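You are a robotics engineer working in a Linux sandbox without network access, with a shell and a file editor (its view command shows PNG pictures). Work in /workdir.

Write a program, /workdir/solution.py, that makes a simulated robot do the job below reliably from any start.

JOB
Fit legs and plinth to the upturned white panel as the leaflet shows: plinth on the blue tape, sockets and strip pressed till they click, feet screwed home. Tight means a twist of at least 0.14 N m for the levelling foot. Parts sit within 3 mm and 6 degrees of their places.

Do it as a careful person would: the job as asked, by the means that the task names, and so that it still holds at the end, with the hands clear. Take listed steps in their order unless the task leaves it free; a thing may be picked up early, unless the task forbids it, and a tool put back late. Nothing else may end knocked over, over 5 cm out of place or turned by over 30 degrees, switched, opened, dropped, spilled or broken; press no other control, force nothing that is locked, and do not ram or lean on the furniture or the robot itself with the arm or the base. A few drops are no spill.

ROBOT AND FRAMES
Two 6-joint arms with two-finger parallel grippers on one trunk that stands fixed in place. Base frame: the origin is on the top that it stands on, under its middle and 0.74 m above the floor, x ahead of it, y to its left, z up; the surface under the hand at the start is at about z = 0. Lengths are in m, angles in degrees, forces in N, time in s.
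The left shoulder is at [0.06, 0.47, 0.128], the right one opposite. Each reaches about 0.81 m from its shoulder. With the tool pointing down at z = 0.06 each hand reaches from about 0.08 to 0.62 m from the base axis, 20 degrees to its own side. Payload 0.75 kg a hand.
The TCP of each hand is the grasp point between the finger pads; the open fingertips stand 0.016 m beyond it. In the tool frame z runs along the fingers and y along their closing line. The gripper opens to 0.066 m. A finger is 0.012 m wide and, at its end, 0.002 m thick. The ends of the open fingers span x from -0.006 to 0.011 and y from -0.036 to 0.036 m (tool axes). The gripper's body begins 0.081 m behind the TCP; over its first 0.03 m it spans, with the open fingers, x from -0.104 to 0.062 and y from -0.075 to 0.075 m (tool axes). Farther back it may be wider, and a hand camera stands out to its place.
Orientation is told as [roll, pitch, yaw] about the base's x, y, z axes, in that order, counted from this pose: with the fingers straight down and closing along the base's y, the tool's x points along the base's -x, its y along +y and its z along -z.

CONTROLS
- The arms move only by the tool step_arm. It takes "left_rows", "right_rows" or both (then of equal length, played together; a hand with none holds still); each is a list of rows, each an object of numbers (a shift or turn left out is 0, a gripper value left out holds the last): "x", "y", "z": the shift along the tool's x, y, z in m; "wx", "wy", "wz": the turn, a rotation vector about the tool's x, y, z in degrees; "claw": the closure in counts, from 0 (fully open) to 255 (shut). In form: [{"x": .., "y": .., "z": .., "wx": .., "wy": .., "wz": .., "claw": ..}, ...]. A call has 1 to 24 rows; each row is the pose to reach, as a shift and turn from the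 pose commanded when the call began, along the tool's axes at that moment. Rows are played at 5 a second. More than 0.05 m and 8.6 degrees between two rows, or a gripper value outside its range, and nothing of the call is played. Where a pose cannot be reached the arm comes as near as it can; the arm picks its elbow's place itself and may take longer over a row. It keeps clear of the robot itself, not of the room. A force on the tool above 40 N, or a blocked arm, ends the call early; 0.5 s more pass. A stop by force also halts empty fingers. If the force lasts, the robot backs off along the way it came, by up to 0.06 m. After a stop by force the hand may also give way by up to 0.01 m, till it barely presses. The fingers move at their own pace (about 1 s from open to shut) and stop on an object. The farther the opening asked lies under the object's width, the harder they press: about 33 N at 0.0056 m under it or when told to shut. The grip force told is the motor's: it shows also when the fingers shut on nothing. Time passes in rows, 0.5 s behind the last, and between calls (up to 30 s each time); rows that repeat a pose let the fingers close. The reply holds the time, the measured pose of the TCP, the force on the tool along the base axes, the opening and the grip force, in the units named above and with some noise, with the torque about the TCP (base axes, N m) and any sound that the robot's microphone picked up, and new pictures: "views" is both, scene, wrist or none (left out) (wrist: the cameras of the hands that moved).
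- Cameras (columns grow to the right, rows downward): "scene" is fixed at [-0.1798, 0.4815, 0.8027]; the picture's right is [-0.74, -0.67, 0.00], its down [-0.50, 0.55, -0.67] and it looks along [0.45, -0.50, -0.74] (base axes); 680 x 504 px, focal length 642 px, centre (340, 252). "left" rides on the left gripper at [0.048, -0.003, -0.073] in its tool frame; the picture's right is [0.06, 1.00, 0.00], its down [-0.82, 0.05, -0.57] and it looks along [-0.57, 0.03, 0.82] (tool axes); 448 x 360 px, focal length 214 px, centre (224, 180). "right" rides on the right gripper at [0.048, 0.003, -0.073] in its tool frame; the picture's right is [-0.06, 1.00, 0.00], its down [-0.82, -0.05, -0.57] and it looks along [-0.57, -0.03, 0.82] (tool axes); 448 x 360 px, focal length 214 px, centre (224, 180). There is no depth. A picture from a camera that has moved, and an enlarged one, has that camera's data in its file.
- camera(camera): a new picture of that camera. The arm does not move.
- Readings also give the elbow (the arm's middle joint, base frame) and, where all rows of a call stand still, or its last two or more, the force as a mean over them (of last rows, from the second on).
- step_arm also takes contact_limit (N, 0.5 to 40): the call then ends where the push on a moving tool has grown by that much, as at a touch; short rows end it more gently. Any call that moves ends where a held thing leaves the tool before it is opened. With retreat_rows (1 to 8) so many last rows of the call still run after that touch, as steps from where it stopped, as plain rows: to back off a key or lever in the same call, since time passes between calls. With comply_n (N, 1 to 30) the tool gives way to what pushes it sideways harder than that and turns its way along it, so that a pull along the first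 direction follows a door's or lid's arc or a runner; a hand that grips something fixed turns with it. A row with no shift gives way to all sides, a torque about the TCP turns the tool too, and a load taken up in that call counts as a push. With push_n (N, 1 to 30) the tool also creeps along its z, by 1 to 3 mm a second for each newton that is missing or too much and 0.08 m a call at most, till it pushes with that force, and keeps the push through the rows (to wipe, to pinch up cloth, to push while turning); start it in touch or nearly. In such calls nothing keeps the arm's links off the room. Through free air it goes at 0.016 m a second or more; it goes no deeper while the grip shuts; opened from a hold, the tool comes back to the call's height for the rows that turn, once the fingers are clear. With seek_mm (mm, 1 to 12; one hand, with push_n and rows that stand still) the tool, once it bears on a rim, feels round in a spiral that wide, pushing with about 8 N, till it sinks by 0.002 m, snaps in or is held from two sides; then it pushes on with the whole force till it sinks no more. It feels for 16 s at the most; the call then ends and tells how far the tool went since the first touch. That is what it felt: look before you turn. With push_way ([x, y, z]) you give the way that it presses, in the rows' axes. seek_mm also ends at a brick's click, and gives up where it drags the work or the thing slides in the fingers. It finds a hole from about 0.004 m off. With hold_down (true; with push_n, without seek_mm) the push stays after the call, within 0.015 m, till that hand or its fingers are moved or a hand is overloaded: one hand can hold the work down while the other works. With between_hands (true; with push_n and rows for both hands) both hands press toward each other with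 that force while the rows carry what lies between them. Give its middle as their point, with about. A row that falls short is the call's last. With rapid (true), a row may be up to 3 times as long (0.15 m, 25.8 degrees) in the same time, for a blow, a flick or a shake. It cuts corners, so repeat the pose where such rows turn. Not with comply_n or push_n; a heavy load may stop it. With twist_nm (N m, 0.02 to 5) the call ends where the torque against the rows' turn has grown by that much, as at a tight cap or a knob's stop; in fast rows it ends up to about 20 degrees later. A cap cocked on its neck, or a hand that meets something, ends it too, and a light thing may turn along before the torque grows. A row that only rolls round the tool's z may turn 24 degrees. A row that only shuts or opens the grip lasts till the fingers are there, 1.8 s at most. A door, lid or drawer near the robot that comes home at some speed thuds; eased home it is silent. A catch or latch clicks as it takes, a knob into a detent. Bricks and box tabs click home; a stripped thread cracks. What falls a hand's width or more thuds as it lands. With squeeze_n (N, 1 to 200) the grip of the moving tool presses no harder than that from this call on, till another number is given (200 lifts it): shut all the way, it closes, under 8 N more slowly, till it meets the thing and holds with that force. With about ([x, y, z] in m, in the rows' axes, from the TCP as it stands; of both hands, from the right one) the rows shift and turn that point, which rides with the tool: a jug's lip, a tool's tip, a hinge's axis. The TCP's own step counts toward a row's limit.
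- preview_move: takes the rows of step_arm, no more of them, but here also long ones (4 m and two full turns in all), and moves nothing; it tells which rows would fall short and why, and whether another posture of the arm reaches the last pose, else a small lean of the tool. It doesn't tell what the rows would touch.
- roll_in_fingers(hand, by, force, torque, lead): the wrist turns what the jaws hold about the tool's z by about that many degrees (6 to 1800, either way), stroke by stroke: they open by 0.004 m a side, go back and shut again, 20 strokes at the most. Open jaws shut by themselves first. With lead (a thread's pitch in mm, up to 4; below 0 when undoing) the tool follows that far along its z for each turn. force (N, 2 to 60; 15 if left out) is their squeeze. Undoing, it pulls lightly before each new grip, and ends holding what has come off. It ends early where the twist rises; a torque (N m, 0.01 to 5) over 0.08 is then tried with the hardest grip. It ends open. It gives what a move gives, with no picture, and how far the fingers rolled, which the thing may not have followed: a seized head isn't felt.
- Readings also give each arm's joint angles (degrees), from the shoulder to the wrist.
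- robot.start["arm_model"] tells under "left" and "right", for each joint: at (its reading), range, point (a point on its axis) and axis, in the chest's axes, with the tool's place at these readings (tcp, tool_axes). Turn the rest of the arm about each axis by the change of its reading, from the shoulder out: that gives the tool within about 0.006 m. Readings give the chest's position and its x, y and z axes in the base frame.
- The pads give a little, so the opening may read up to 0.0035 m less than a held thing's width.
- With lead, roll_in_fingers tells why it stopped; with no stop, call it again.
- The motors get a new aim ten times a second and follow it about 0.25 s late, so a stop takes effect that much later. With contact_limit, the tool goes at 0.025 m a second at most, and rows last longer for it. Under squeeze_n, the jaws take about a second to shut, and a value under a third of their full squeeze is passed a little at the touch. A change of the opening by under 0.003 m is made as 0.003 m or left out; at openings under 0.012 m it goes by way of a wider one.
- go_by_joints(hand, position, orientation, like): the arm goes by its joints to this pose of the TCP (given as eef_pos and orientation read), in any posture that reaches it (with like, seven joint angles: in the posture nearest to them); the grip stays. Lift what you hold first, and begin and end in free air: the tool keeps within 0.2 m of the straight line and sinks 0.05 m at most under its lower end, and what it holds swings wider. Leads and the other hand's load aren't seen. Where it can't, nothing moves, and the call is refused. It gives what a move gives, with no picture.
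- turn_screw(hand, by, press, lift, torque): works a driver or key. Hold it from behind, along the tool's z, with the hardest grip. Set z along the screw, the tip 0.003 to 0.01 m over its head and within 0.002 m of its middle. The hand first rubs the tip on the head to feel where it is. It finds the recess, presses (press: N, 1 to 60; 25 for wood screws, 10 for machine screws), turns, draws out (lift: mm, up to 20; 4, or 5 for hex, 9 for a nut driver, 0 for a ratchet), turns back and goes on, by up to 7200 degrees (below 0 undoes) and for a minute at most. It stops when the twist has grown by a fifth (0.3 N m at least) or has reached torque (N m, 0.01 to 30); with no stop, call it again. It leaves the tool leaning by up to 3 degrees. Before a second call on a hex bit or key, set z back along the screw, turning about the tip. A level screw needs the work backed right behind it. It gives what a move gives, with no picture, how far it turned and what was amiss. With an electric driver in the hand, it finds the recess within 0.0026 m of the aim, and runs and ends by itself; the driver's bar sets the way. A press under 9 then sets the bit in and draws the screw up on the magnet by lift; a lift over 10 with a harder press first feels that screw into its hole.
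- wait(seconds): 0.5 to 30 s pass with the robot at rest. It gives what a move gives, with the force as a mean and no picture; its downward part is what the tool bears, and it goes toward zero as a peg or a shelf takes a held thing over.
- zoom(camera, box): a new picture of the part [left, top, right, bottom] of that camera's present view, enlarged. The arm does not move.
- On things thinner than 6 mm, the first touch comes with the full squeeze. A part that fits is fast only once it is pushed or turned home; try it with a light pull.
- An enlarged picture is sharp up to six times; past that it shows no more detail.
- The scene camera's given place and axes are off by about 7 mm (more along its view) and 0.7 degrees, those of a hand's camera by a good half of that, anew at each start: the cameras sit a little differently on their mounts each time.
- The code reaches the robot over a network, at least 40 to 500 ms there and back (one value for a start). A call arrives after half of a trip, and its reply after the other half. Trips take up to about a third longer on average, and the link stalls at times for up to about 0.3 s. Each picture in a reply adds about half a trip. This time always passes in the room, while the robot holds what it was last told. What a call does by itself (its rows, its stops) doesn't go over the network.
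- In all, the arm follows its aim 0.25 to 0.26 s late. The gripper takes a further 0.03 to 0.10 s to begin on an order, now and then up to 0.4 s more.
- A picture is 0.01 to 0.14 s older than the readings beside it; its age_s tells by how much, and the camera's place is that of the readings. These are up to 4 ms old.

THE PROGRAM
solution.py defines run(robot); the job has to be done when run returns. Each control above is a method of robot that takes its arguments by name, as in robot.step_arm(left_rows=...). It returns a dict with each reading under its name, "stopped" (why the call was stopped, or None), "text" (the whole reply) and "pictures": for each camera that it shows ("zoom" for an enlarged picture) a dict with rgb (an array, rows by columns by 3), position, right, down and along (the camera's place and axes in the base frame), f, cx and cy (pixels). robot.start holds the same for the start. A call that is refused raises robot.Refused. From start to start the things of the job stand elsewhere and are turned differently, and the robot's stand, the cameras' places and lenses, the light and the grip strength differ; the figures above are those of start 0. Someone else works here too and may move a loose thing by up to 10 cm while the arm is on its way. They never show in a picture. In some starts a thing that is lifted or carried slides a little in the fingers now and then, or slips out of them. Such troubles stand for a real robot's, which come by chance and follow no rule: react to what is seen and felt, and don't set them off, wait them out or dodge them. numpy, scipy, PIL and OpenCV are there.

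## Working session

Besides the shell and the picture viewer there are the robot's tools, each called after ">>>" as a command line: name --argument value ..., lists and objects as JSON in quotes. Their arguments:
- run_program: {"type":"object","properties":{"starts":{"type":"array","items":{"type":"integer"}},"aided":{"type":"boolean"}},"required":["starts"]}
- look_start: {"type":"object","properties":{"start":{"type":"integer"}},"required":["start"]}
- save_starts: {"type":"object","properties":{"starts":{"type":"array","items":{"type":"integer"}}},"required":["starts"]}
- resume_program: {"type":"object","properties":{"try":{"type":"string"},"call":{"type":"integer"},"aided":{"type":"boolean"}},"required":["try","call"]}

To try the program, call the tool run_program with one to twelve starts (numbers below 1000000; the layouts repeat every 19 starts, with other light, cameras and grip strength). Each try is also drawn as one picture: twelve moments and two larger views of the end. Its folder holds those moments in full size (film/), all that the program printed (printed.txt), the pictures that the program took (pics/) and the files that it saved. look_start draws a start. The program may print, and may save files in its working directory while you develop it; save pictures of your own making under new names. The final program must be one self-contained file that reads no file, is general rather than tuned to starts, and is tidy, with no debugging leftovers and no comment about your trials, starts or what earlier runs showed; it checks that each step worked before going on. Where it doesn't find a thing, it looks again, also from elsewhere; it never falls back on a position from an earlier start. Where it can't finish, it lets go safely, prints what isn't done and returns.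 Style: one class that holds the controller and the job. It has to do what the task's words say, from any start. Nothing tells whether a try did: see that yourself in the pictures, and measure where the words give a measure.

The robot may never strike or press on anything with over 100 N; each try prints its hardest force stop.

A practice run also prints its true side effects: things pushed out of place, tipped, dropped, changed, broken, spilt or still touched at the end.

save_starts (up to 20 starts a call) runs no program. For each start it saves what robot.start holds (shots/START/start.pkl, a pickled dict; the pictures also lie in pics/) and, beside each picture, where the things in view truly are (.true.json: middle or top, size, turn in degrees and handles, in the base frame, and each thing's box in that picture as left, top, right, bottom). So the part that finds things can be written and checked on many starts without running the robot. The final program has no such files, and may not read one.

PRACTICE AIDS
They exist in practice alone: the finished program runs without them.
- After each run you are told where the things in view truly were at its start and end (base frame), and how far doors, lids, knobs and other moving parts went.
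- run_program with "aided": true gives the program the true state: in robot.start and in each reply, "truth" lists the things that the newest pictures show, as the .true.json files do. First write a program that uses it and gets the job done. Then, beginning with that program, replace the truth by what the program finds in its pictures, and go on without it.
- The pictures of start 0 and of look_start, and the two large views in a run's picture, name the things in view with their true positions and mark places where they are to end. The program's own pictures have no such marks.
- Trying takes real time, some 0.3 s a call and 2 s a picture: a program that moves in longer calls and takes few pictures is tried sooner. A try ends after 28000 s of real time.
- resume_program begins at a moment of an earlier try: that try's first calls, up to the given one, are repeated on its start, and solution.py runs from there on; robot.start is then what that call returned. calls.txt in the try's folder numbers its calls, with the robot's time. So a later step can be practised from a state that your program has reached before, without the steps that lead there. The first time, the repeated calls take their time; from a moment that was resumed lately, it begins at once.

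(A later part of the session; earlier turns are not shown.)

```bash
cd /workdir && cat src/f_1cal.py src/f_2search.py src/f_3plan.py src/f_4pick.py
```

```text
    # ------------------------------------------------------------ pictures and calibration

    def make_view(self, arm, picture):
        axes = Rotation.from_matrix(np.c_[picture["right"], picture["down"], picture["along"]])
        camera = pose(picture["position"], axes.as_matrix())
        view = Record(arm=arm, q=inverse(arm, camera @ inv(arm.given_mount)), width=arm.width,
                      f=picture["f"], centre=np.array([picture["cx"], picture["cy"]]) - 0.5)
        develop(view, picture["rgb"])
        self.pose_view(view)
        view.clear = finger_mask(view)
        return view

    @staticmethod
    def pose_view(view):
        view.tool = tool_at(view.arm, view.q)
        view.T = view.tool @ view.arm.mount

    def find_fingers(self, arm, views):
        """Places the camera on the hand by the fingers, which are dark in all its pictures."""
        still = Record(**vars(views[0]))
        still.T, still.clear = arm.given_mount, np.ones_like(still.clear)
        still.light = np.percentile([view.light for view in views], 70, axis=0).astype(np.float32)
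        outline, light = finger_outline(still.width), np.log(still.light.max(2) + 0.02) / 2
        points, normals = outline.edges[:, :3], outline.edges[:, 6:9]

        def contrast(poses):
            outside, inside = (sample(light, project(still, apply(poses, points + d * normals))[0])
                               for d in (1.2 * MM, -1.2 * MM))
            return np.clip(outside - inside, -0.6, 0.6).sum(1)

        shifts = pose(np.array(list(product(np.arange(-15, 15.1, 1.25), repeat=3))) * MM)
        shift = shifts[np.concatenate([contrast(some) for some in np.array_split(shifts, 16)]).argmax()]
        found = fit([still], outline, shift, spread(3, 0.3), (1.5, 1, 0.7))
        arm.mount = arm.seen_mount = inv(found.T) @ arm.given_mount
        for view in views:
            self.pose_view(view)
            view.clear = finger_mask(view)
        arm.colours = colour_scale(views)

    def find_panel(self, views):
        """The panel's rough pose, and its edges in each picture that shows it well."""
        poses = pose((0.32, 0, PANEL_TOP)) @ planar_steps(0.15, 0.015, range(0, 180, 8))
        rough = poses[sum(whiteness(view, poses) for view in views).argmax()]
        poses = rough @ planar_steps(0.045, 0.005, range(-10, 11, 2))
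        turn = pose((0, 18 * MM, 0), rot(2, np.pi))
        sightings = ([], [])
        for view in views:
            scores = whiteness(view, poses)
            if scores.max() > 30:
                for found, T in zip(sightings, (poses[scores.argmax()], poses[scores.argmax()] @ turn)):
                    found.append((view, fit([view], PANEL, T, spread(10, 3), (8, 6, 4, 3, 2))))
        best = int(np.argmax([sum(f.support * f.seen for _, f in found) for found in sightings]))
        return (rough, rough @ turn)[best], [find_edges(view, PANEL, found.T, 2 * MM, ())
                                            for view, found in sightings[best] if found.support > 0.5]

    def adjust(self, matches, blur):
        """Joint offsets, camera mounts, arm bases and the panel's pose that best explain the matched edges."""
        panel, arms = self.panel, list(self.arms.values())
        scale = np.r_[np.full(6, 2 * DEG), spread(0.7, 0.4), spread(3, 0.4)]

        def misses(x):
            self.panel = bump(panel, np.r_[x[:2] * MM, 0, 0, 0, x[2] * DEG])
            for arm, own in zip(arms, x[3:].reshape(2, -1) * scale):
                arm.errors, arm.offset, arm.mount = own, own[:6], bump(arm.seen_mount, own[6:12])
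                arm.base = bump(pose(arm.shoulder), own[12:]) @ pose(-arm.shoulder)
            result = [x[3:]]
            for m in matches:
                self.pose_view(m.view)
                pixels = project(m.view, apply(self.panel, m.points))[0]
                miss = ((m.found - pixels) * m.across).sum(1) / blur
                result.append(0.3 * np.sign(miss) * np.sqrt(m.weight * np.log1p(miss ** 2)))
            return np.concatenate(result)

        now = np.concatenate([np.zeros(3)] + [arm.errors / scale for arm in arms])
        misses(least_squares(misses, now, max_nfev=12).x)

    def calibrate(self, views):
        """Works out from the pictures of the panel where the hands truly are."""
        for arm in self.arms.values():
            arm.errors, arm.offset, arm.base = np.zeros(18), np.zeros(6), np.eye(4)
            self.find_fingers(arm, [view for view in views if view.arm is arm])
        self.panel, matches = self.find_panel(views)
        matches = [m for m in matches if m]
        if any(sum(m.view.arm is arm for m in matches) < 3 for arm in self.arms.values()):
            raise RuntimeError("the panel was not found")
        for blur in (8, 2):
            self.adjust(matches, blur)
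        for reach in (3, 1.5):
            for view in views:
                self.pose_view(view)
            matches = [find_edges(view, PANEL, self.panel, reach * MM, ()) for view in views]
            self.adjust([m for m in matches if m], reach / 2)
        for view in views:
            self.pose_view(view)
        if fit(views, PANEL, self.panel, spread(1, 0.2), (1.5,)).support < 0.45:
            raise RuntimeError("the pictures of the panel do not agree")

    # ------------------------------------------------------------ finding the parts

    def look(self, arm):
        """A new picture from a hand's camera."""
        self.call("camera", camera=arm.name)
        return self.make_view(arm, self.reply["pictures"][arm.name])

    def survey(self):
        """Pictures of the whole table from both hands, each time from other places."""
        scatter = min(self.surveys, 1) * np.array([0.02, 0.02, 0, 12, 0, 0])
        rng, views = np.random.default_rng(self.surveys), []
        self.surveys += 1
        for arm in self.arms.values():
            self.park(arm)
        for arm in self.arms.values():
            for x, y, z, yaw, pitch, roll in SURVEY + scatter * rng.uniform(-1, 1, np.shape(SURVEY)):
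                goal = tool_pose((x, y * arm.side, z), yaw * arm.side, pitch, roll * arm.side)
                if not self.furniture and np.isfinite(strain(arm, inverse(arm, goal), 0)):
                    self.jump(arm, inverse(arm, goal))
                    self.call("wait", seconds=0.5)
                    views.append(self.look(arm))
                elif self.furniture and z > 0.2 and np.isfinite(strain(arm, joints_for(arm, goal))):
                    self.travel(arm, goal, FULL_OPENING)
                    views.append(self.look(arm))
            self.park(arm)
        return views

    def find_room(self, grid):
        """Notes what stands on the table for good, and where the table is bare."""
        self.furniture = find_furniture(grid, self.panel) + self.robot_body()
        bare = cv2.erode(np.uint8(grid.votes["table"][0] > 20), np.ones((19, 19)))
        self.bare_spots = grid.cells[::5, ::5][bare[::5, ::5] > 0]

    def track_panel(self, views):
        """Finds the panel anew, which may have been pushed along the table."""
        def measure(T):
            others = [(part.kind, T @ inv(self.panel) @ part.T) for part in self.parts
                      if part.slot and part.kind is not SOCKET]
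            return fit(views, self.assembly(), T, spread((5, 5, 0.5), (0.1, 0.1, 2)), (6, 4, 2.5, 1.5), others)

        poses = self.panel @ planar_steps(0.12, 0.008, range(-30, 31, 4))
        rough = poses[sum(whiteness(view, poses) for view in views).argmax()]
        found = max(measure(self.panel), measure(rough), key=lambda found: found.support)
        self.note("track", support=found.support, n=found.seen, off=diff(self.panel, found.T)) #DEV
        if found.support < 0.4:
            raise RuntimeError("the panel was not found")
        self.shift_panel(found.T)

    def take_stock(self, slots):
        """Finds the panel and all loose parts, which may also be lying in one of the slots."""
        views = self.survey()
        if self.furniture:
            self.track_panel(views)
        else:
            self.calibrate(views)
        grid = gather(views)
        if not self.furniture:
            self.find_room(grid)
        hints = [part for part in self.parts if not part.slot]
        hints += [make_part(slot.kind, lifted(self.panel @ slot.place, THREAD * (slot.kind is FOOT))) for slot in slots]
        self.parts = [part for part in self.parts if part.slot]
        for kind in KINDS:
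            self.search(views, grid, kind, [hint for hint in hints if hint.kind is kind])
        self.note("parts", n=len(self.parts), p=" ".join("%s %.2f" % (p.kind.name, p.merit) for p in self.parts if not p.slot)) #DEV

    def forget(self, part):
        self.parts = [other for other in self.parts if other is not part]

    def search(self, views, grid, kind, hints):
        """Adds the missing parts of a kind that the pictures show, at the hints or anywhere else."""
        missing = kind.count - sum(part.kind is kind for part in self.parts)
        if missing == 0:
            return
        free, floor = grid.seen > 0.05, top_height(PANEL, self.panel, grid.cells).clip(0)
        for thing in self.furniture:
            if thing.kind.corners[:, 2].max() > 2 * TRAY_TOP:
                free &= np.isinf(top_height(thing.kind, thing.T, grid.cells, 12 * MM))
            else:
                floor = np.maximum(floor, top_height(thing.kind, thing.T, grid.cells))
        guesses = (make_part(kind, T) for T in propose(grid, kind, free, floor))
        guesses = (guess for guess in guesses if not any(overlap(guess, part) for part in self.parts))
        others = [(part.kind, part.T) for part in self.parts]
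        found = [examine(views, kind, guess.T, others) for guess in [*hints, *islice(guesses, 10 + 6 * missing)]]
        for _ in range(missing):
            taken = [part for part in self.parts if part.kind is kind or not part.slot]
            found = sorted((part for part in found if not any(overlap(part, other) for other in taken)),
                           key=lambda part: -part.merit)
            rivals = [part for part in found if part is found[0] or overlap(part, found[0])][:3]
            best = best_part(polish(views, part, others) for part in rivals)
            if best and best.merit < GOOD_FIT:
                rivals = [part for part in found if not overlap(part, found[0])][:3]
                best = best_part([best] + [polish(views, part, others) for part in rivals])
            if best and best.merit > 0.45:
                self.parts.append(best)
            else:
                found = found[1:]

    def robot_body(self):
        """The trunk's pole and the arms' bases."""
        blocks = [lathe([(62, 0), (62, 600)], (20, 0), 8)]
        blocks += [lathe([(105, 0), (105, 20), (70, 170)], arm.shoulder[:2] / MM, 8)
                   for arm in self.arms.values()]
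        return [make_part(solid([block], step=999), np.eye(4)) for block in blocks]

    # ------------------------------------------------------------ planning

    def near_slot(self, part, slots, height):
        """The slot in which a loose part stands, or over which it stands by less than height."""
        for slot in slots:
            offset = inv(self.panel @ slot.place) @ part.T
            if np.linalg.norm(offset[:2, 3]) < 0.3 * part.kind.radius and -5 * MM < offset[2, 3] < height \
                    and offset[2, 2] > 0.9:
                return slot
        return None

    def stopovers(self, kind, maps):
        """Resting poses on free, flat spots where a part can be set down to be taken anew."""
        on_panel = apply(self.panel, box(range(-100, 101, 20), range(-100, 101, 20), (0,)) * MM)
        spots = np.vstack([on_panel, np.c_[self.bare_spots, 0 * self.bare_spots[:, 0]]])
        spots = spots[np.abs(headroom(maps[3], spots) + MARGINS[3] * MM) < MM]
        chosen = []
        for spot in spots[np.argsort(np.linalg.norm((spots - self.panel[:3, 3]) * [1, 1, 0], axis=1))]:
            if len(chosen) < 16 and all(np.linalg.norm(spot - other) > 0.035 for other in chosen):
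                chosen.append(spot)
        yaw, poses = np.arctan2(self.panel[1, 0], self.panel[0, 0]), []
        for rest in kind.rests:
            turns = np.arange(0, 360 / turns_alike(kind, rest), 30) * DEG + yaw
            for spot, turn in product(chosen, turns):
                T = pose(spot, rot(2, turn)) @ rest
                points = apply(T, kind.skin)
                level = abs(points[:, 2].min() - spot[2]) < MM
                points[:, 2] = spot[2] + MARGINS[1] * MM
                if level and np.abs(headroom(maps[1], points)).max() < MM:
                    poses.append(T)
        return np.array(poses).reshape(-1, 4, 4)

    def moves_for(self, part, slots, detour):
        """The first moves that take a part to one of the slots, by way of stopovers if detour."""
        kind, maps, arms = part.kind, self.maps(part), list(self.arms.values())
        lift = max(LIFT, slots[0].rise) if self.near_slot(part, slots, 0.1) else LIFT
        targets = np.vstack([self.panel @ slot.place @ kind.symmetries for slot in slots])
        owners = [slot for slot in slots for _ in kind.symmetries]
        costs = np.array([grasp_costs(arm, kind, targets, slots[0].rise, maps) for arm in arms])
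        if detour:
            stops = self.stopovers(kind, maps)
            there = np.array([grasp_costs(arm, kind, stops, LIFT, maps) for arm in arms])
            onward = costs.min(1)
            for _ in range(3):
                remaining = (there + onward[:, None]).min((0, 2))[:, None] + DETOUR_COST
                onward = np.minimum(onward, (there + remaining).min(1))
            costs = np.hstack([costs, there + remaining])
            targets, owners = np.vstack([targets, stops]), owners + [None] * len(stops)
        costs += 4 * np.linalg.norm(targets[:, :2, 3] - part.T[:2, 3], axis=1)[:, None]
        costs = costs + np.array([grasp_costs(arm, kind, part.T[None], lift, maps) for arm in arms])
        costs += np.random.default_rng(self.surveys).random((2, 1, len(kind.grasps))) * min(self.setbacks, 3)
        return [Record(cost=costs[a, t, g], arm=arms[a], part=part, grasp=kind.grasps[g], width=kind.widths[g],
                       lift=lift, target=targets[t], slot=owners[t], turn=kind.symmetries[t % len(kind.symmetries)])
                for a, t, g in zip(*np.unravel_index(np.argsort(costs, axis=None)[:3], costs.shape))
                if np.isfinite(costs[a, t, g])]

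    def next_move(self, slots):
        """The cheapest move toward filling one of the slots."""
        parts = [part for part in self.parts if part.kind is slots[0].kind and not part.slot]
        moves = [move for part in parts for move in self.moves_for(part, slots, False)]
        if not any(move.cost < DETOUR_COST for move in moves):
            moves = [move for part in parts for move in self.moves_for(part, slots, True)]
        return min(moves, key=lambda move: move.cost, default=None)

    # ------------------------------------------------------------ handling

    def neighbours(self, part):
        """The other parts that could hide some of this one."""
        return [(other.kind, other.T) for other in self.parts if other is not part
                and np.linalg.norm(other.T[:3, 3] - part.T[:3, 3]) < 0.08 + part.kind.radius + other.kind.radius]

    def open_to(self, arm, opening, **options):
        self.play(arm, [arm.aim] * 2, opening, **options)

    def reach_for(self, move):
        """Looks at a part from above it, and brings the open fingers round it."""
        arm, part = move.arm, move.part
        for other in self.arms.values():
            if other is not arm:
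                self.park(other)
        self.travel(arm, backed(part.T @ move.grasp, 40 * MM), move.width + 2 * PLAY)
        found = examine([self.look(arm)], part.kind, part.T, self.neighbours(part), (4, 2.5, 1.5, 1), 12)
        self.note("pick look", merit=found.merit, moved=diff(part.T, found.T)) #DEV
        if found.merit < 0.35:
            raise RuntimeError("the %s is not where it was" % part.kind.name)
        part.T = found.T
        hold = part.T @ move.grasp
        self.glide(arm, backed(hold, 15 * MM), move.width + PLAY)
        self.align(arm, backed(hold, 15 * MM), PINCH, 2.5)
        self.glide(arm, hold, pace=6 * MM)
        self.align(arm, hold, PINCH, 1)

    def pick(self, move):
        """Takes a part and lifts it."""
        arm, part = move.arm, move.part
        self.reach_for(move)
        self.open_to(arm, 0, squeeze_n=200)
        self.note("gripped", width=arm.width, miss=diff(part.T @ move.grasp, self.tool(arm))) #DEV
        if not -5 * MM < arm.width - move.width < 3 * MM:
            self.release(arm, move.width)
            self.forget(part)
            raise RuntimeError("the fingers missed the %s" % part.kind.name)
        arm.load, arm.grip, arm.origin = part, arm.width, part.T
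        arm.grasp = arm.taken = inv(part.T) @ self.tool(arm)
        self.glide(arm, lifted(self.tool(arm), move.lift), pace=8 * MM)

    def release(self, arm, width):
        """Opens the fingers a little and draws them back."""
        arm.load = None
        self.open_to(arm, width + PLAY)
        self.glide(arm, backed(self.tool(arm), 40 * MM))

    def held(self, arm):
        """Where the part in a hand is."""
        return self.tool(arm) @ inv(arm.grasp)

    def set_down(self, arm, target):
        """Lays the held part on a free spot."""
        part = arm.load
        self.travel(arm, lifted(target, LIFT) @ arm.grasp)
        self.check_grasp(arm, self.look(arm))
        self.glide(arm, lifted(target, 4 * MM) @ arm.grasp, pace=6 * MM)
        self.align(arm, lifted(target, 4 * MM) @ arm.grasp, PINCH, 1.5)
        self.sink(arm, self.held(arm)[2, 3] - target[2, 3] + 2 * MM)
        part.T = pose((self.held(arm) - target)[:3, 3] * [1, 1, 0]) @ target
        self.release(arm, arm.grip)

    def check_grasp(self, arm, view):
        """Measures how the part sits in the fingers, which is as it was taken unless it has slid."""
        part, pivot = arm.load, arm.taken @ pose(PINCH)
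        firm, slid = (best_fit([view], part.kind, view.tool @ inv(arm.taken), moved_spread(pivot, sigma), reaches)
                      for sigma, reaches in ((spread((1, 0.5, 0.7), (0.4, 0.25, 0.7)), (2, 1.2, 0.8)),
                                             (spread((3, 0.5, 3), (0.7, 5, 1)), (4, 3, 2, 1.2, 0.8))))
        self.note("grasp", firm=firm.support, n=firm.seen, d=diff(arm.taken, inv(firm.T) @ view.tool), slid=slid.support, e=diff(arm.taken, inv(slid.T) @ view.tool)) #DEV
        part.T = slid.T if slid.support > firm.support + 0.12 else firm.T
        arm.grasp = inv(part.T) @ view.tool
        if part.T is slid.T:
            arm.taken = arm.grasp
        view.items = [(part.kind, part.T)] #DEV
```

```bash
cd /workdir && cat src/f_5fit.py src/f_6job.py src/x_dev.py src/y_exp.py mk.py
```

```text
    # ------------------------------------------------------------ fitting

    def filling(self, slot):
        """The part that sits in a slot, if any."""
        return next((part for part in self.parts if part.slot is slot), None)

    def assembly(self):
        """The panel with the sockets fitted so far, as one solid."""
        return union([(PANEL, np.eye(4))] + [(SOCKET, slot.place) for slot in SOCKETS if self.filling(slot)])

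    def shift_panel(self, T):
        """Takes over where the panel lies on the table, with everything on it."""
        flat = lifted(upright(T), PANEL_TOP - T[2, 3])
        for part in self.parts:
            if part.slot:
                part.T = flat @ inv(self.panel) @ part.T
        self.panel = flat

    def check_panel(self, view, sigma, reaches):
        """Measures where the panel has slid to."""
        others = [(part.kind, part.T) for part in self.parts if not (part.slot and part.kind is SOCKET)]
        found = fit([view], self.assembly(), self.panel, sigma, reaches, others)
        self.note("panel", support=found.support, n=found.seen, off=diff(self.panel, found.T)) #DEV
        view.items = getattr(view, "items", []) + [(self.assembly(), found.T)] #DEV
        if found.seen > 40 and found.support < 0.38:
            raise RuntimeError("the panel is not where it was")
        self.shift_panel(found.T)

    def sight(self, move, sigma, reaches):
        """Measures the held part, the panel and the host in one picture; returns where the part is to end."""
        view, slot = self.look(move.arm), move.slot
        self.check_grasp(move.arm, view)
        self.check_panel(view, sigma, reaches)
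        base = self.panel
        if slot.host:
            host = self.filling(slot.host)
            found = best_fit([view], host.kind, host.T, slot.host.slack, (2, 1.2, 0.8), self.neighbours(host), 4)
            if found.seen > 12 and found.support > 0.4:
                host.T = found.T
            base = host.T @ inv(slot.host.place)
            view.items.append((host.kind, found.T)) #DEV
            self.note("host", support=found.support, n=found.seen, off=diff(self.panel @ lifted(slot.place, slot.depth), base @ lifted(slot.place, slot.depth))) #DEV
        return lifted(upright(base @ lifted(slot.place, slot.depth)), -slot.depth) @ move.turn

    def height(self, arm, target):
        """How far the held part is above where it is to end."""
        return self.held(arm)[2, 3] - target[2, 3]

    def enter(self, move, target):
        """Starts the held part into its place; if it meets a rim, looks again and tries beside it."""
        arm, slot = move.arm, move.slot
        self.glide(arm, lifted(target, slot.depth + 5 * MM) @ arm.grasp, pace=8 * MM)
        for trial, shift in enumerate(TRIALS):
            if trial or slot.host is not PLINTHS[0]:
                target = self.sight(move, spread(0.7, 0.15), (2, 1.5, 1))
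            mouth = lifted(target, slot.depth) @ pose(1.4 * slot.play * np.r_[shift, 0])
            self.align(arm, mouth @ arm.grasp, inv(arm.grasp)[:3, 3], 0.2 + 0.25 * slot.play / MM,
                       slot.kind.lever, True)
            self.rep("hover", arm, target) #DEV
            for depth in (4 * MM, 7 * MM):
                self.sink(arm, self.height(arm, mouth) + depth)
                self.rep("sunk", arm, target) #DEV
                if self.height(arm, mouth) < -3 * MM:
                    return lifted(mouth, -slot.depth)
            self.sink(arm, -5 * MM)
        raise RuntimeError("the %s does not go in" % slot.kind.name)

    def hang(self, move, target):
        """Lowers the plinth outside the collars, leans it on their tongues, and starts its runners on them."""
        arm = move.arm

        def at(along, inward, height):
            return target @ pose(np.array([along, inward, height]) * MM) @ arm.grasp

        self.glide(arm, at(0, -3, move.slot.rise / MM), pace=8 * MM)
        for along, inward in ((0, 1.5), (0, 3), (3, 2), (-3, 2)):
            self.glide(arm, at(along, -3, 54), pace=8 * MM)
            self.align(arm, at(along, -3, 54), PINCH, 0.8, PLINTH.lever)
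            for way in ((-3, 32), (inward, 31), (inward, 10)):
                self.glide(arm, at(along, *way), pace=4 * MM)
                self.rep("hang", arm, target) #DEV
            if self.height(arm, target) < 16 * MM:
                return target
            self.glide(arm, at(along, -3, 32), pace=6 * MM)
        self.glide(arm, at(0, -3, move.slot.rise / MM), pace=8 * MM)
        raise RuntimeError("the plinth does not go on the collars")

    def bear_down(self, arm, q, force):
        """Aims at joint angles, with the deflections added that make the fingers push straight down."""
        J = jacobian(arm, q + arm.offset)
        rise = J[2] + np.cross(J[3:].T, tool_at(arm, q)[:3, :3] @ PINCH)[:, 2]
        return self.play(arm, np.linspace(arm.aim, q - friction(arm, q)[0] - force * rise / STIFFNESS, 4)[1:])

    def click(self, arm):
        """Presses ever harder till a click is heard; returns whether one was."""
        q = arm.q
        for force in range(12, 38, 5):
            stop = self.bear_down(arm, q, force)
            self.rep("press %d" % force, arm, arm.load.T) #DEV
            if self.clicked or stop:
                break
        self.bear_down(arm, arm.q, 0)
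        return self.clicked

    def turning_move(self, foot):
        """The most upright grasp on a foot, at the start of the longest stroke that the wrist is free to roll."""
        head, heights = foot.T[:3, 3] + 10 * MM * UP, self.maps(foot)[2]
        upper = (HAND + HAND_SLIDE * FULL_OPENING)[HAND[:, 2] < -20 * MM]
        arms = sorted(self.arms.values(), key=lambda arm: np.linalg.norm(head - arm.shoulder))
        for lean, arm, span in product(range(0, 19, 3), arms, (144, 72, 40)):
            heading = np.arctan2(*(head - arm.shoulder)[1::-1]) / DEG
            tool = backed(tool_pose(head, heading, lean), 9 * MM)
            for middle in sorted(range(-120, 121, 10), key=abs) if lean * span < 700 else ():
                tools = tool @ pose(R=rot(2, (middle + np.linspace(-span, span, 15) / 2) * DEG))
                q = joints_for(arm, np.array([tools, backed(tools, 40 * MM)]))
                if (strain(arm, q) < 1.5).all() and headroom(heights, apply(tools, upper)).min() > 0:
                    return Record(arm=arm, part=foot, grasp=inv(foot.T) @ tools[0], width=FOOT.widths[0],
                                  stroke=span * DEG)
        raise RuntimeError("there is no room to turn a foot")

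    def roll(self, arm, angle, pace, opening, **options):
        """Sets the fingers, and then turns the last joint alone to an angle, by pace degrees a row."""
        angles = np.linspace(arm.aim[5], angle, int(abs(angle - arm.aim[5]) / (pace * DEG)) + 2)
        self.play(arm, [np.r_[arm.aim[:5], a] for a in np.r_[angles[0], angles]], opening, **options)

    def tighten(self, arm, end):
        """Bears on a foot, so that the panel stays, and turns it on in small steps.

        The twist shows in how far the wrist lags. Returns whether the foot got tight before the stroke's end.
        """
        self.open_to(arm, 0, squeeze_n=200)
        self.bear_down(arm, arm.q, 15)
        twists, tight = np.zeros(1), False
        while arm.q[5] < end and arm.width > FOOT.widths[0] - 4 * MM and not tight:
            self.play(arm, [np.r_[arm.aim[:5], arm.q[5] + 1.6 * TWIST / STIFFNESS[5]]] * 2)
            twists = np.r_[twists, (arm.aim - arm.q)[5] * STIFFNESS[5]]
            tight = twists[-2:].mean() > TWIST or (twists > 0.75 * TWIST).sum() > 10
            self.note("tighten", q=float(arm.q[5] / DEG), twist=twists[-1], M=self.reply[arm.name + "_torque"][2], F=arm.force, width=arm.width) #DEV
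        self.bear_down(arm, arm.q, 0)
        return tight

    def screw(self, foot, slot):
        """Runs a foot down in a grip so light that it would slip at the seat, and then tightens it."""
        move = self.turning_move(foot)
        self.note("turning", arm=move.arm.name, stroke=move.stroke / DEG, lean=float(np.arccos(-(foot.T @ move.grasp)[2, 2].clip(-1, 1)) / DEG)) #DEV
        self.reach_for(move)
        arm, tight = move.arm, False
        start, running = arm.aim[5], FREE_TURNS * 2 * np.pi
        foot.T = lifted(foot.T, (self.panel @ slot.place - foot.T)[2, 3])
        for _ in range(int((FREE_TURNS + 1.2) * 2 * np.pi / move.stroke) + 1):
            turn = min(running, move.stroke)
            self.roll(arm, start + turn, 15, 0, squeeze_n=8)
            self.note("turned", left=(running - turn) / DEG, lag=float((arm.aim - arm.q)[5] / DEG), F=arm.force, width=arm.width, at=(self.tool(arm) - foot.T @ move.grasp)[:3, 3] * 1000) #DEV
            if abs(arm.width - move.width) > 4 * MM:
                break
            running -= turn
            tight = running == 0 and self.tighten(arm, start + move.stroke)
            if tight:
                break
            self.roll(arm, start, 22, move.width + PLAY)
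            self.align(arm, lifted(foot.T, PITCH * running / (2 * np.pi)) @ move.grasp, 9 * MM * UP, 1.8)
        self.release(arm, move.width)
        if not tight:
            raise RuntimeError("a foot does not get tight")
        self.inspect(arm, foot, slot)

    def inspect(self, arm, part, slot):
        """Looks whether a part that was let go sits in its slot."""
        part.slot, view = slot, self.look(arm)
        self.check_panel(view, spread((2, 2, 0.5), (0.1, 0.1, 0.7)), (4, 2.5, 1.5, 1))
        found = best_fit([view], part.kind, part.T, 4 * slot.slack, (3, 2, 1.2, 0.8), self.neighbours(part), 4)
        view.items.append((part.kind, found.T)) #DEV
        self.note("sits", support=found.support, n=found.seen, off=diff(self.panel @ slot.place, found.T)) #DEV
        part.T, offset = found.T, inv(self.panel @ slot.place) @ found.T
        astray = np.linalg.norm(offset[:3, 3] / [5, 5, 2.8]) > MM or offset[2, 2] < np.cos(5 * DEG)
        if not slot.clicks and found.seen > 20 and (astray or found.support < 0.35):
            part.slot = None
            raise RuntimeError("the %s does not sit in its place" % part.kind.name)

    def install(self, move):
        """Fits the held part to its slot and lets go; a foot is only stood in its leg.

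        A part at the panel's front would hide what it goes on, so that is sighted from beside it.
        """
        arm, part, slot = move.arm, move.part, move.slot
        vantage = lifted(move.target, slot.rise)
        if PLINTHS[0] is slot or PLINTHS[0] is slot.host:
            across = self.panel[:3, 1]
            vantage = pose(0.03 * np.sign(across @ (arm.shoulder - vantage[:3, 3])) * across) @ vantage
        self.travel(arm, vantage @ arm.grasp, above=max(0.02, 0.05 + slot.depth + 0.012 - slot.rise))
        target = self.sight(move, spread((3, 3, 0.5), (0.1, 0.1, 1)), (6, 4, 2.5, 1.5, 1))
        self.clicked = False
        target = self.hang(move, target) if part.kind is PLINTH else self.enter(move, target)
        if part.kind is FOOT:
            self.sink(arm, self.height(arm, target) - THREAD)
            part.T = lifted(target, THREAD)
            self.release(arm, arm.grip)
            return
        self.glide(arm, lifted(target, -2 * MM) @ arm.grasp, pace=5 * MM)
        self.rep("down", arm, target) #DEV
        part.T = target #DEV
        home = self.click(arm) if slot.clicks else self.height(arm, target) < 2.5 * MM
        part.T = target @ inv(move.turn) if home else self.held(arm)
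        self.release(arm, arm.grip)
        if not home:
            raise RuntimeError("the %s does not go home" % part.kind.name)
        self.inspect(arm, part, slot)

    # ------------------------------------------------------------ the job

    def vacant(self, slots):
        return [slot for slot in slots if not self.filling(slot)]

    def advance(self, slots):
        """Makes one move toward filling the slots."""
        for part in self.parts:
            if slots[0].kind is FOOT and part.kind is FOOT and not part.slot:
                slot = self.near_slot(part, slots, THREAD + 4 * MM)
                if slot:
                    self.screw(part, slot)
                    return
        move = self.next_move(slots)
        if move is None:
            raise RuntimeError("no %s can be reached" % slots[0].kind.name)
        self.note("MOVE " + move.part.kind.name, cost=float(move.cost), arm=move.arm.name, at=move.part.T[:3, 3] * 1000, to=move.target[:3, 3] * 1000, stop=move.slot is None) #DEV
        self.pick(move)
        if move.slot:
            self.install(move)
        else:
            self.set_down(move.arm, move.target)

    def free_hands(self):
        """Puts back whatever a hand still holds."""
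        for arm in self.arms.values():
            self.jump(arm, arm.q)
            if arm.load:
                self.set_down(arm, arm.origin)

    def fill_one(self, slots):
        """Fills one of the slots, taking stock anew after each setback; returns whether it did."""
        self.setbacks = 0
        for _ in range(PATIENCE):
            try:
                if self.unsure:
                    self.free_hands()
                    self.take_stock(slots)
                    if len(self.parts) < sum(kind.count for kind in KINDS):
                        self.take_stock(slots)
                    self.unsure = False
                    self.checkpoint() #DEV
                self.advance(slots)
                self.checkpoint() #DEV
            except self.troubles as setback:
                print("Setback:", setback)
                self.note("SETBACK", why=traceback.format_exc()[-600:]) #DEV
                self.unsure, self.setbacks = True, self.setbacks + 1
                self.checkpoint() #DEV
            if len(self.vacant(slots)) < len(slots):
                return True
            if self.setbacks > 5: break #DEV
        return False

    def plinth_offset(self):
        """How far the plinth stands from its place, within its play on the collars, seen from all sides."""
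        views, slot = self.survey(), PLINTHS[0]
        self.track_panel(views)
        plinth, place = self.filling(slot), self.panel @ slot.place
        found = best_fit(views, PLINTH, place, 4 * slot.slack, (3, 2, 1.2, 0.8), self.neighbours(plinth), 4)
        self.review(views) #DEV
        if found.support < 0.45:
            raise RuntimeError("the plinth cannot be made out")
        for slot in PLINTHS + GRILLES + STRIPS:
            self.filling(slot).T = found.T @ inv(place) @ self.panel @ slot.place
        return (found.T - place)[:3, 3] * [1, 1, 0]

    def shift_plinth(self, shift):
        """Slides the plinth over the panel, holding it by the strip."""
        move = min(self.moves_for(self.filling(STRIPS[0]), STRIPS, False), key=lambda move: move.cost)
        self.reach_for(move)
        arm, hold = move.arm, move.part.T @ move.grasp
        try:
            self.open_to(arm, 0, squeeze_n=200)
            hold = hold @ pose(diff(hold, self.tool(arm))[:3] * [1, 0, 1])
            foot_line = (inv(hold) @ self.filling(PLINTHS[0]).T)[:3, 3]
            self.align(arm, pose(shift) @ hold, foot_line, 0.4)
            self.note("shifted", miss=diff(pose(shift) @ hold @ pose(foot_line), self.tool(arm) @ pose(foot_line)), F=arm.force) #DEV
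        finally:
            self.release(arm, move.width)

    def centre_plinth(self):
        """Brings the plinth, with grille and strip, to the middle of its play."""
        for _ in range(4):
            try:
                offset = self.plinth_offset()
                print("The plinth stands %.1f mm from its place." % (np.linalg.norm(offset) / MM))
                if np.linalg.norm(offset) < 1.3 * MM:
                    return
                self.shift_plinth(-offset)
            except self.troubles as setback:
                print("Setback:", setback)
                self.note("SETBACK", why=traceback.format_exc()[-600:]) #DEV

    def finish(self):
        """Lets go, takes the hands clear, and tells what is not done."""
        for _ in range(3):
            try:
                self.free_hands()
                for arm in self.arms.values():
                    self.park(arm)
                break
            except self.troubles as setback:
                print("Setback:", setback)
        missing = ["%d x %s" % (len(self.vacant(step)), step[0].kind.name) for step in STEPS if self.vacant(step)]
        print("Not fitted: " + ", ".join(missing) if missing else "All parts are fitted.")

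    def work(self):
        """Takes the leaflet's steps in their order, as far as they can be done."""
        for step in STEPS:
            while self.vacant(step) and self.fill_one(self.vacant(step)):
                pass
            if self.vacant(step):
                break
        else:
            self.centre_plinth()
        self.finish()


import pickle, base64, zlib, traceback, time, io
np.set_printoptions(precision=1, suppress=True, linewidth=200)
U = np.array([1e3, 1e3, 1e3, 1 / DEG, 1 / DEG, 1 / DEG])
SHARED = {k.name: k for k in KINDS}
SHARED.update({"slot%d_%d" % (i, j): s for i, st in enumerate(STEPS) for j, s in enumerate(st)}, panel=PANEL)


def dumps(x):
    f = io.BytesIO(); p = pickle.Pickler(f); ids = {id(v): k for k, v in SHARED.items()}
    p.persistent_id = lambda o: ids.get(id(o)); p.dump(x); return f.getvalue()


def loads(b):
    u = pickle.Unpickler(io.BytesIO(b)); u.persistent_load = SHARED.get; return u.load()


class Counter:
    def __init__(s, robot, n):
        s._r, s.n, s.start, s.Refused = robot, n, robot.start, robot.Refused

    def __getattr__(s, name):
        def f(**k):
            s.n += 1
            return getattr(s._r, name)(**k)
        return f


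class Dev(Assembler):
    def __init__(s, robot, state=None):
        if state:
            s.__dict__.update(loads(zlib.decompress(base64.b64decode(state))))
            s.robot = Counter(robot, s.n); s.troubles = (RuntimeError, ValueError, robot.Refused)
            for k, v in dict(clicked=False, unsure=False, surveys=1, setbacks=0).items(): s.__dict__.setdefault(k, v)
            if "left_eef_pos" in robot.start: s.read(robot.start)
        else:
            Assembler.__init__(s, Counter(robot, 0))
        s.log, s.views, s.reply, s.truth = [], [], robot.start, {}

    def note(s, what, **k):
        out = []
        for a, v in k.items():
            if isinstance(v, np.ndarray): v = v * U if v.shape == (6,) else v
            elif isinstance(v, float): v = round(v * 1000, 1) if a in ("width", "h", "gap") else round(v, 2)
            out.append("%s=%s" % (a, v))
        with open("notes.txt", "a") as f: print("[%d %.0fs] %s" % (s.robot.n, s.reply.get("time", 0) or 0, what), *out, file=f)

    def call(s, control, **k):
        stop = Assembler.call(s, control, **k); r = s.reply
        extra = [l for l in r["text"].split("\n") if not l.startswith(("left_", "right_", "time", "chest", "left joints", "right joints"))]
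        extra = [l for l in extra if not l.startswith("stops so far")]
        if control == "camera":
            s.truth.update({t["name"]: t for t in r.get("truth") or [] if "centre" in t})
            return stop
        if stop or extra: s.note(control, stop=stop, text=extra)
        s.log.append((s.robot.n, control, k, {a: v for a, v in r.items() if a not in ("pictures", "text", "truth")}, {h: (a.q, a.aim) for h, a in s.arms.items()}))
        return stop

    def make_view(s, arm, picture):
        v = Assembler.make_view(s, arm, picture); v.n = s.robot.n
        v.state = (getattr(s, "panel", None), [(p.kind, p.T, p.slot) for p in s.parts], arm.load and arm.load.kind, arm.grasp)
        s.views.append(v); return v

    def align(s, arm, goal, point, tol, *a, **k):
        n = s.robot.n
        miss = Assembler.align(s, arm, goal, point, tol, *a, **k)
        if tol < 1: s.note("align", miss=float(miss * 1000), nudges=s.robot.n - n)
        return miss

    def rep(s, w, arm, target):
        s.note(w, at=diff(target, s.held(arm)), F=arm.force, width=arm.width)

    def checkpoint(s):
        s.n = s.robot.n
        d = {k: v for k, v in s.__dict__.items() if k not in ("troubles", "robot", "log", "views", "reply", "truth", "found")}
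        open("state_%04d.pkl" % s.n, "wb").write(dumps(d)); s.note("checkpoint")
        s.save()

    def review(s, views):
        for part in s.parts:
            place = s.panel @ part.slot.place
            if part.kind in (PLINTH, GRILLE, STRIP, COLLAR):
                f = best_fit(views, part.kind, place, 4 * part.slot.slack, (3, 2, 1.2, 0.8), s.neighbours(part), 4)
                s.note("review " + part.kind.name, support=f.support, n=f.seen, off=diff(place, f.T))
        P = s.truth.get("slim unit floor panel")
        for name, t in s.truth.items():
            if P and ("plinth" in name and "collar" not in name or "grille" in name):
                s.note("true " + name, rel=(np.array(t["centre"]) - P["centre"]) @ s.panel[:3, :3] * 1000)

    def save(s):
        for v in s.views: v.smooth = v.light = v.tones = v.clear = None
        open("log.pkl", "wb").write(dumps((s.log, s.views)))


def run(robot):
    s = Dev(robot, globals().get("STATE"))
    try:
        experiment(s)
    except Exception:
        print(traceback.format_exc())
    s.save()


def experiment(s):
    s.work()
import sys,glob,base64,zlib
s=''.join(open(f).read() for f in sorted(glob.glob('/workdir/src/[a-f]_*.py')))
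s+=open('/workdir/src/x_dev.py').read()+open('/workdir/src/y_exp.py').read()
if len(sys.argv)>1: s+='\nSTATE=%r\n'%base64.b64encode(zlib.compress(open(sys.argv[1],'rb').read())).decode()
open('/workdir/solution.py','w').write(s); compile(s,'s','exec')
```

```bash
cd /workdir && cat src/a_geo.py src/b_parts.py
```

```text
"""Builds the legged unit floor: sockets, legs, collars, feet, plinth, grille and strip.

Every part is a small solid model whose edges are fitted to the hand cameras' pictures.
Poses are 4 x 4 matrices in metres; the models are drawn in millimetres.
"""
from itertools import combinations, islice, product
from types import SimpleNamespace as Record

import cv2
import numpy as np
from scipy.optimize import least_squares
from scipy.spatial import ConvexHull
from scipy.spatial.transform import Rotation

MM = 1e-3
DEG = np.pi / 180
UP = np.array([0.0, 0.0, 1.0])


# ---------------------------------------------------------------- poses

def rot(axis, angle):
    """Rotation matrices about the coordinate axis 0, 1 or 2."""
    angle = np.asarray(angle, float)
    i, j = (axis + 1) % 3, (axis + 2) % 3
    R = np.zeros(angle.shape + (3, 3))
    R[..., axis, axis] = 1
    R[..., i, i] = R[..., j, j] = np.cos(angle)
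    R[..., j, i], R[..., i, j] = np.sin(angle), -np.sin(angle)
    return R


def pose(position=(0, 0, 0), R=np.eye(3)):
    position = np.asarray(position, float)
    T = np.zeros(np.broadcast_shapes(position.shape[:-1], R.shape[:-2]) + (4, 4))
    T[..., :3, :3], T[..., :3, 3], T[..., 3, 3] = R, position, 1
    return T


def inv(T):
    R = np.swapaxes(T[..., :3, :3], -1, -2)
    return pose(-(R @ T[..., :3, 3:])[..., 0], R)


def apply(T, points):
    return points @ np.swapaxes(T[..., :3, :3], -1, -2) + T[..., None, :3, 3]


def bump(T, step):
    """T moved by a shift and a rotation vector in its own axes."""
    return T @ pose(step[:3], Rotation.from_rotvec(step[3:]).as_matrix())


def diff(A, B):
    """The step that bumps A into B."""
    D = inv(A) @ B
    return np.r_[D[:3, 3], Rotation.from_matrix(D[:3, :3]).as_rotvec()]


def lifted(T, height):
    return pose(height * UP) @ T


def backed(T, distance):
    """A tool pose drawn back along its fingers."""
    return T @ pose(-distance * UP)


def upright(T):
    """T with only its turn about the vertical kept."""
    return pose(T[:3, 3], rot(2, np.arctan2(T[1, 0], T[0, 0])))


def spread(shift, turn):
    """Standard deviations of a pose, from millimetres and degrees."""
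    return np.r_[np.ones(3) * shift * MM, np.ones(3) * turn * DEG]


def moved_spread(T, sigma):
    """The covariance in a frame, from standard deviations in another that lies at T in it."""
    R = T[:3, :3]
    lever = np.block([[R, np.cross(T[:3, 3], R.T).T], [0 * R, R]]) * sigma
    return lever @ lever.T


def unit(v):
    return v / np.maximum(np.linalg.norm(v, axis=-1, keepdims=True), 1e-12)


# ---------------------------------------------------------------- solids

def box(xs, ys, zs):
    return np.array(list(product(xs, ys, zs)), float)


def lathe(profile, centre=(0, 0), sides=16):
    """A round block from (radius, height) pairs."""
    angles = np.arange(sides) * 2 * np.pi / sides
    return np.array([(centre[0] + r * np.cos(a), centre[1] + r * np.sin(a), z)
                     for a in angles for r, z in profile])


def frame(profile):
    """The four mitred walls of a square tube, from (half width, height) pairs."""
    wall = np.array([(side * r, r, z) for r, z in profile for side in (-1, 1)], float)
    return [wall @ rot(2, k * np.pi / 2) for k in range(4)]


def stroke(a, b, step, normal=UP, depth=0.0, smooth=False, rounding=0.0):
    """Edge samples from a to b: point, tangent, outward normal, depth under the skin, smooth, radius."""
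    a, b = np.array(a, float), np.array(b, float)
    count = min(int(np.ceil(np.linalg.norm(b - a) / step)), 40)
    return [np.r_[(a + (b - a) * (i + 0.5) / count) * MM, unit(b - a), normal, depth * MM, smooth, rounding * MM]
            for i in range(count)]


def circle(centre, radius, z, depth=0.0, sides=12):
    corners = lathe([(radius / np.cos(np.pi / sides), z)], centre, sides)
    return [sample for a, b in zip(corners, np.roll(corners, 1, axis=0))
            for sample in stroke(a, b, 99, depth=depth)]


def solid(blocks, marks=(), step=2.5, rounding=0.0):
    """A union of convex blocks, with the edges of its surface and the marks drawn on it.

    rounding is the radius of the square outer edges, for all blocks or for each.
    """
    hulls = [ConvexHull(block) for block in blocks]
    planes = [np.unique(hull.equations.round(6), axis=0) * [1, 1, 1, MM] for hull in hulls]
    edges = []
    for hull, radius in zip(hulls, np.broadcast_to(rounding, len(hulls))):
        for i, j in ((i, j) for i, row in enumerate(hull.neighbors) for j in row if i < j):
            first, second = hull.equations[[i, j], :3]
            if first @ second < 0.999:
                a, b = hull.points[np.intersect1d(hull.simplices[i], hull.simplices[j])]
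                outer = abs(first @ second) < 0.1 and (first + second)[:2] @ (a + b)[:2] > 0
                edges += stroke(a, b, step, unit(first + second), 0, first @ second > 0.85, radius * outer)
    edges = np.array(edges)
    across = np.cross(edges[:, 3:6], edges[:, 6:9])
    buried = 0
    for angle in (np.arange(32) + 0.37) * np.pi / 16:
        probes = edges[:, :3] + 0.2 * MM * (np.cos(angle) * edges[:, 6:9] + np.sin(angle) * across)
        buried = buried + np.any([(probes @ P[:, :3].T + P[:, 3]).max(1) < 0 for P in planes], 0)
    edges = edges[(buried != 16) & (buried != 32)]
    edges = edges[np.unique(edges[:, :3].round(4), axis=0, return_index=True)[1]]
    corners = np.vstack(blocks) * MM
    return Record(blocks=[block * MM for block in blocks], planes=planes, corners=corners,
                  edges=np.vstack([edges, *marks]), middle=(corners.min(0) + corners.max(0)) / 2,
                  radius=np.linalg.norm(np.ptp(corners, axis=0)) / 2)


def union(placed):
    """One solid from pairs of a solid and its pose."""
    edges = [np.c_[apply(T, shape.edges[:, :3]), shape.edges[:, 3:6] @ T[:3, :3].T,
                   shape.edges[:, 6:9] @ T[:3, :3].T, shape.edges[:, 9:]] for shape, T in placed]
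    return Record(edges=np.vstack(edges), planes=[P @ inv(T) for shape, T in placed for P in shape.planes])


def hidden(shape, T, eye, points, margin=0.0):
    """Which points the shape at pose T hides from the eye."""
    to_shape = inv(T)
    eye = apply(to_shape, eye[None])[0]
    rays = apply(to_shape, points) - eye
    result = np.zeros(len(points), bool)
    for P in shape.planes:
        slope = rays @ P[:, :3].T
        cut = (margin - P[:, :3] @ eye - P[:, 3]) / np.where(slope == 0, 1e-12, slope)
        result |= np.where(slope < 0, cut, 0).max(1) < np.where(slope >= 0, cut, 1).min(1).clip(max=1)
    return result


def top_height(shape, T, spots, margin=0.0):
    """Height of the shape's upper side over spots (x, y); -inf beside it."""
    top = np.full(spots.shape[:-1], -np.inf)
    for P in shape.planes:
        P = P @ inv(T)
        rise = np.where(np.abs(P[:, 2]) < 1e-6, 1e-6, P[:, 2])
        z = (margin - P[:, 3] - spots @ P[:, :2].T) / rise
        high, low = z[..., rise > 0].min(-1), z[..., rise < 0].max(-1)
        top = np.maximum(top, np.where(high >= low, high, -np.inf))
    return top


# ---------------------------------------------------------------- the parts and the hand

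PANEL_TOP, TRAY_TOP = 18 * MM, 22 * MM
CORNERS = [(x, y) for y in (-70, 70) for x in (-90, 90)]


def panel_shape():
    """Origin on the middle of the top; the tape runs along x at -y."""
    holes = [circle((x + dx, y), 5, 0) for x, y in CORNERS for dx in (-16, 16)]
    return solid([box((-132, 132), (-120, 120), (-18, 0))],
                 holes + [stroke((-125, -101.1, 0), (125, -101.1, 0), 8)], step=7, rounding=0.5)


def socket_shape():
    pegs = [lathe([(3.3, -10), (4.6, -8.5), (4.6, 0)], (x, 0), 12) for x in (-16, 16)]
    walls = frame([(17.9, 7), (17.9, 28), (13.9, 28), (12.4, 26.4), (12.4, 7)])
    return solid([box((-26.9, 26.9), (-18.9, 18.9), (0, 7))] + walls + pegs, rounding=1.7)


def leg_shape():
    return solid([box((-11.9, 11.9), (-11.9, 11.9), (0, 75))],
                 [circle((0, 0), 7.75, 75), circle((0, 0), 6.3, 73.5, depth=1.5)], rounding=1.3)


def collar_shape():
    """The tongue points to -y."""
    head = np.vstack([box((-10, 10), (-31, -28), (0, 14)), box((-6.5, 6.5), (-31, -28), (18,))])
    return solid(frame(list(product((12.5, 17.9), (0, 18)))) + [box((-4, 4), (-28, -17.9), (0, 15)), head],
                 rounding=[2] * 4 + [0.5] * 2)


def foot_shape():
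    """Origin under the head, where the stem begins."""
    return solid([lathe([(19.5, 0), (20.9, 1.5), (20.9, 12.5), (19.5, 14)], sides=24),
                  lathe([(4.8, -16), (6, -14.5), (6, 0)], sides=12)], step=3)


def plinth_shape():
    """The runners are on the +y face."""
    blocks = [box((-132, 132), (-8, 8), (0, 42))]
    for end in (-1, 1):
        blocks.append(box((50 * end, 132 * end), (-8, 8), (42, 88)))
        for side in (-1, 1):
            outer, inner, lip = (90 * end + side * r for r in (14, 11, 5))
            blocks += [box((outer, inner), (8, 15.5), (22, 58)), box((inner, lip), (12.8, 15.5), (25, 55))]
    return solid(blocks, step=4, rounding=0.6)


def grille_shape():
    flanges = [box((45, 56), (8.6, 10.6), (0, 36)) * (end, side, 1)
               for end in (-1, 1) for side in (-1, 1)]
    return solid([box((-49.2, 49.2), (-8.6, 8.6), (0, 45))] + flanges, step=3, rounding=0.45)


def strip_shape():
    """A channel that opens downward, with a fin on its back."""
    walls = [box((-132, 132), (8.5 * side, 10.4 * side), (0, 7)) for side in (-1, 1)]
    return solid(walls + [box((-132, 132), (-10.4, 10.4), (7, 10.3)),
                          box((-132, 132), (-1.4, 1.4), (10.3, 14.5))], step=1.5, rounding=0.3)


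def kind_of_part(name, shape, tone, count, order, tilts, sunk=None, dark=None):
    """Adds to a shape how it looks, how many there are, its symmetry and how it can lie.

    tilts are (axis, degrees) of the ways it lies on a flat top; sunk is how deep (mm) it
    stands upright in the tray's holes; dark are black spots (mm) that tell which way round it is.
    """
    turns = [rot(axis, angle * DEG) for axis, angle in tilts]
    shape.rests = [pose(-np.r_[R[:2] @ shape.middle, (shape.corners @ R[2]).min()], R) for R in turns]
    if sunk is not None:
        shape.rests.append(lifted(shape.rests[0], -sunk * MM))
    shape.name, shape.tone, shape.count, shape.dark = name, tone, count, dark
    shape.lever = 0.002 if order > 4 else 0.7 * shape.corners[:, 0].max()
    shape.symmetries = pose(R=rot(2, np.arange(order) * 2 * np.pi / order))
    return shape


def make_part(kind, T, merit=0.0):
    """A thing in the room; slot tells where it sits on the panel once it is fitted."""
    return Record(kind=kind, T=T, merit=merit, slot=None)


def finger_blocks(width):
    """The wedge and the heel of each finger, in tool axes, at an opening in metres."""
    wedge = np.vstack([box((-1.7, 8.3), (0, 1), (16,)), box((-25, 21), (6.7, 26.5), (-45,))])
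    heel = box((-28, 31), (7, 30), (-58, -48))
    return [(block + (0, width / MM / 2, 0)) * (1, side, 1) * MM
            for block in (wedge, heel) for side in (-1, 1)]


def finger_outline(width):
    """The fingers' edges that the hand camera sees against the background."""
    y = width / MM / 2 - 0.2
    lines = [((-1.7, y, 16), (-16.9, y + 4.4, -24)), ((8.3, y + 0.9, 16), (14.6, y + 13.5, -14)),
             ((-1.7, y, 16), (8.3, y, 16))]
    edges = [stroke(*(np.array(line) * (1, side, 1)), 2, normal) for side in (-1, 1)
             for line, normal in zip(lines, ((0, -side, 0), (1, 0, 0), (0, -side, 0)))]
    return Record(edges=np.vstack(edges), planes=[])


PANEL = panel_shape()
RIM = np.array([(x * (132 + d), y * (110 + d) + 9, 0) for d in (-40, -6, 6) for t in np.linspace(-0.95, 0.95, 10)
                for x, y in ((t, 1), (t, -1), (1, t), (-1, t))]) * MM
RIM_WHITE = np.repeat([0.5, 1, -1], len(RIM) // 3)
SOCKET = kind_of_part("socket", socket_shape(), "black", 4, 2,
                      [(0, 0), (0, 33), (0, 93), (0, 180), (1, 52), (1, 114)], sunk=10)
LEG = kind_of_part("leg", leg_shape(), "grey", 4, 4, [(0, 0), (0, 90), (0, 180)], dark=75 * UP[None])
COLLAR = kind_of_part("collar", collar_shape(), "red", 2, 1,
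                      [(0, 0), (0, 180), (0, -90), (1, 90), (1, -90)])
FOOT = kind_of_part("foot", foot_shape(), "black", 4, 24, [(0, 0), (0, 46), (0, 90), (0, 180)], sunk=16)
PLINTH = kind_of_part("plinth", plinth_shape(), "green", 1, 1, [(0, 0), (0, 90), (0, -90), (0, 180)],
                      dark=box((-100, -80, 80, 100), (14,), (32, 48)))
GRILLE = kind_of_part("grille", grille_shape(), "grey", 1, 2, [(0, 0), (0, 90), (0, 180)])
STRIP = kind_of_part("strip", strip_shape(), "grey", 1, 2, [(0, 0), (0, 90), (0, 144)], sunk=-11.5)
KINDS = (PLINTH, STRIP, GRILLE, COLLAR, LEG, SOCKET, FOOT)


def make_slots(kind, places, depth, play, slack, hosts=(None,) * 4, clicks=False, rise=0):
    """Where parts of a kind end on the panel.

    depth is how far (mm) they travel from the first touch, play how far off (mm) they may be
    then, slack how loosely they sit at the end, and a host the slot of the part that they go on.
    They come straight down from at least rise (mm).
    """
    return [Record(kind=kind, place=pose(np.array(place) * MM), depth=depth * MM, play=play * MM,
                   slack=np.diag(slack ** 2), host=host, clicks=clicks, rise=max(rise, depth + 12) * MM)
            for place, host in zip(places, hosts)]


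SOCKETS = make_slots(SOCKET, [(x, y, 0) for x, y in CORNERS], 10, 1.5, spread(0.3, 0.3), clicks=True)
LEGS = make_slots(LEG, [(x, y, 8) for x, y in CORNERS], 20, 1.5, spread(0.3, 0.8))
COLLARS = make_slots(COLLAR, [(x, y, 28) for x, y in CORNERS[:2]], 55, 0.6, spread(0.5, 1), LEGS)
FEET = make_slots(FOOT, [(x, y, 83) for x, y in CORNERS], 16, 1.5, spread(0.7, 0.8), LEGS)
PLINTHS = make_slots(PLINTH, [(0, -110, 0)], 46, 2, spread((0.7, 0.7, 0.3), (0.8, 0.1, 0.4)), rise=102)
GRILLES = make_slots(GRILLE, [(0, -110, 42)], 46, 0.6, spread(0.8, 0.6), PLINTHS)
STRIPS = make_slots(STRIP, [(0, -110, 81)], 7, 0.6, spread(0.8, 0.4), PLINTHS, clicks=True)
THREAD, PITCH, FREE_TURNS, TWIST = 9 * MM, 3 * MM, 2.96, 0.3
TRIALS = [(0, 0), (0, 0), (0, 1), (0, -1), (1, 0), (-1, 0), (1, 1), (-1, -1), (-1, 1), (1, -1), (0, 2), (0, -2)]
STEPS = (SOCKETS, LEGS, COLLARS, FEET, PLINTHS, GRILLES, STRIPS)
```

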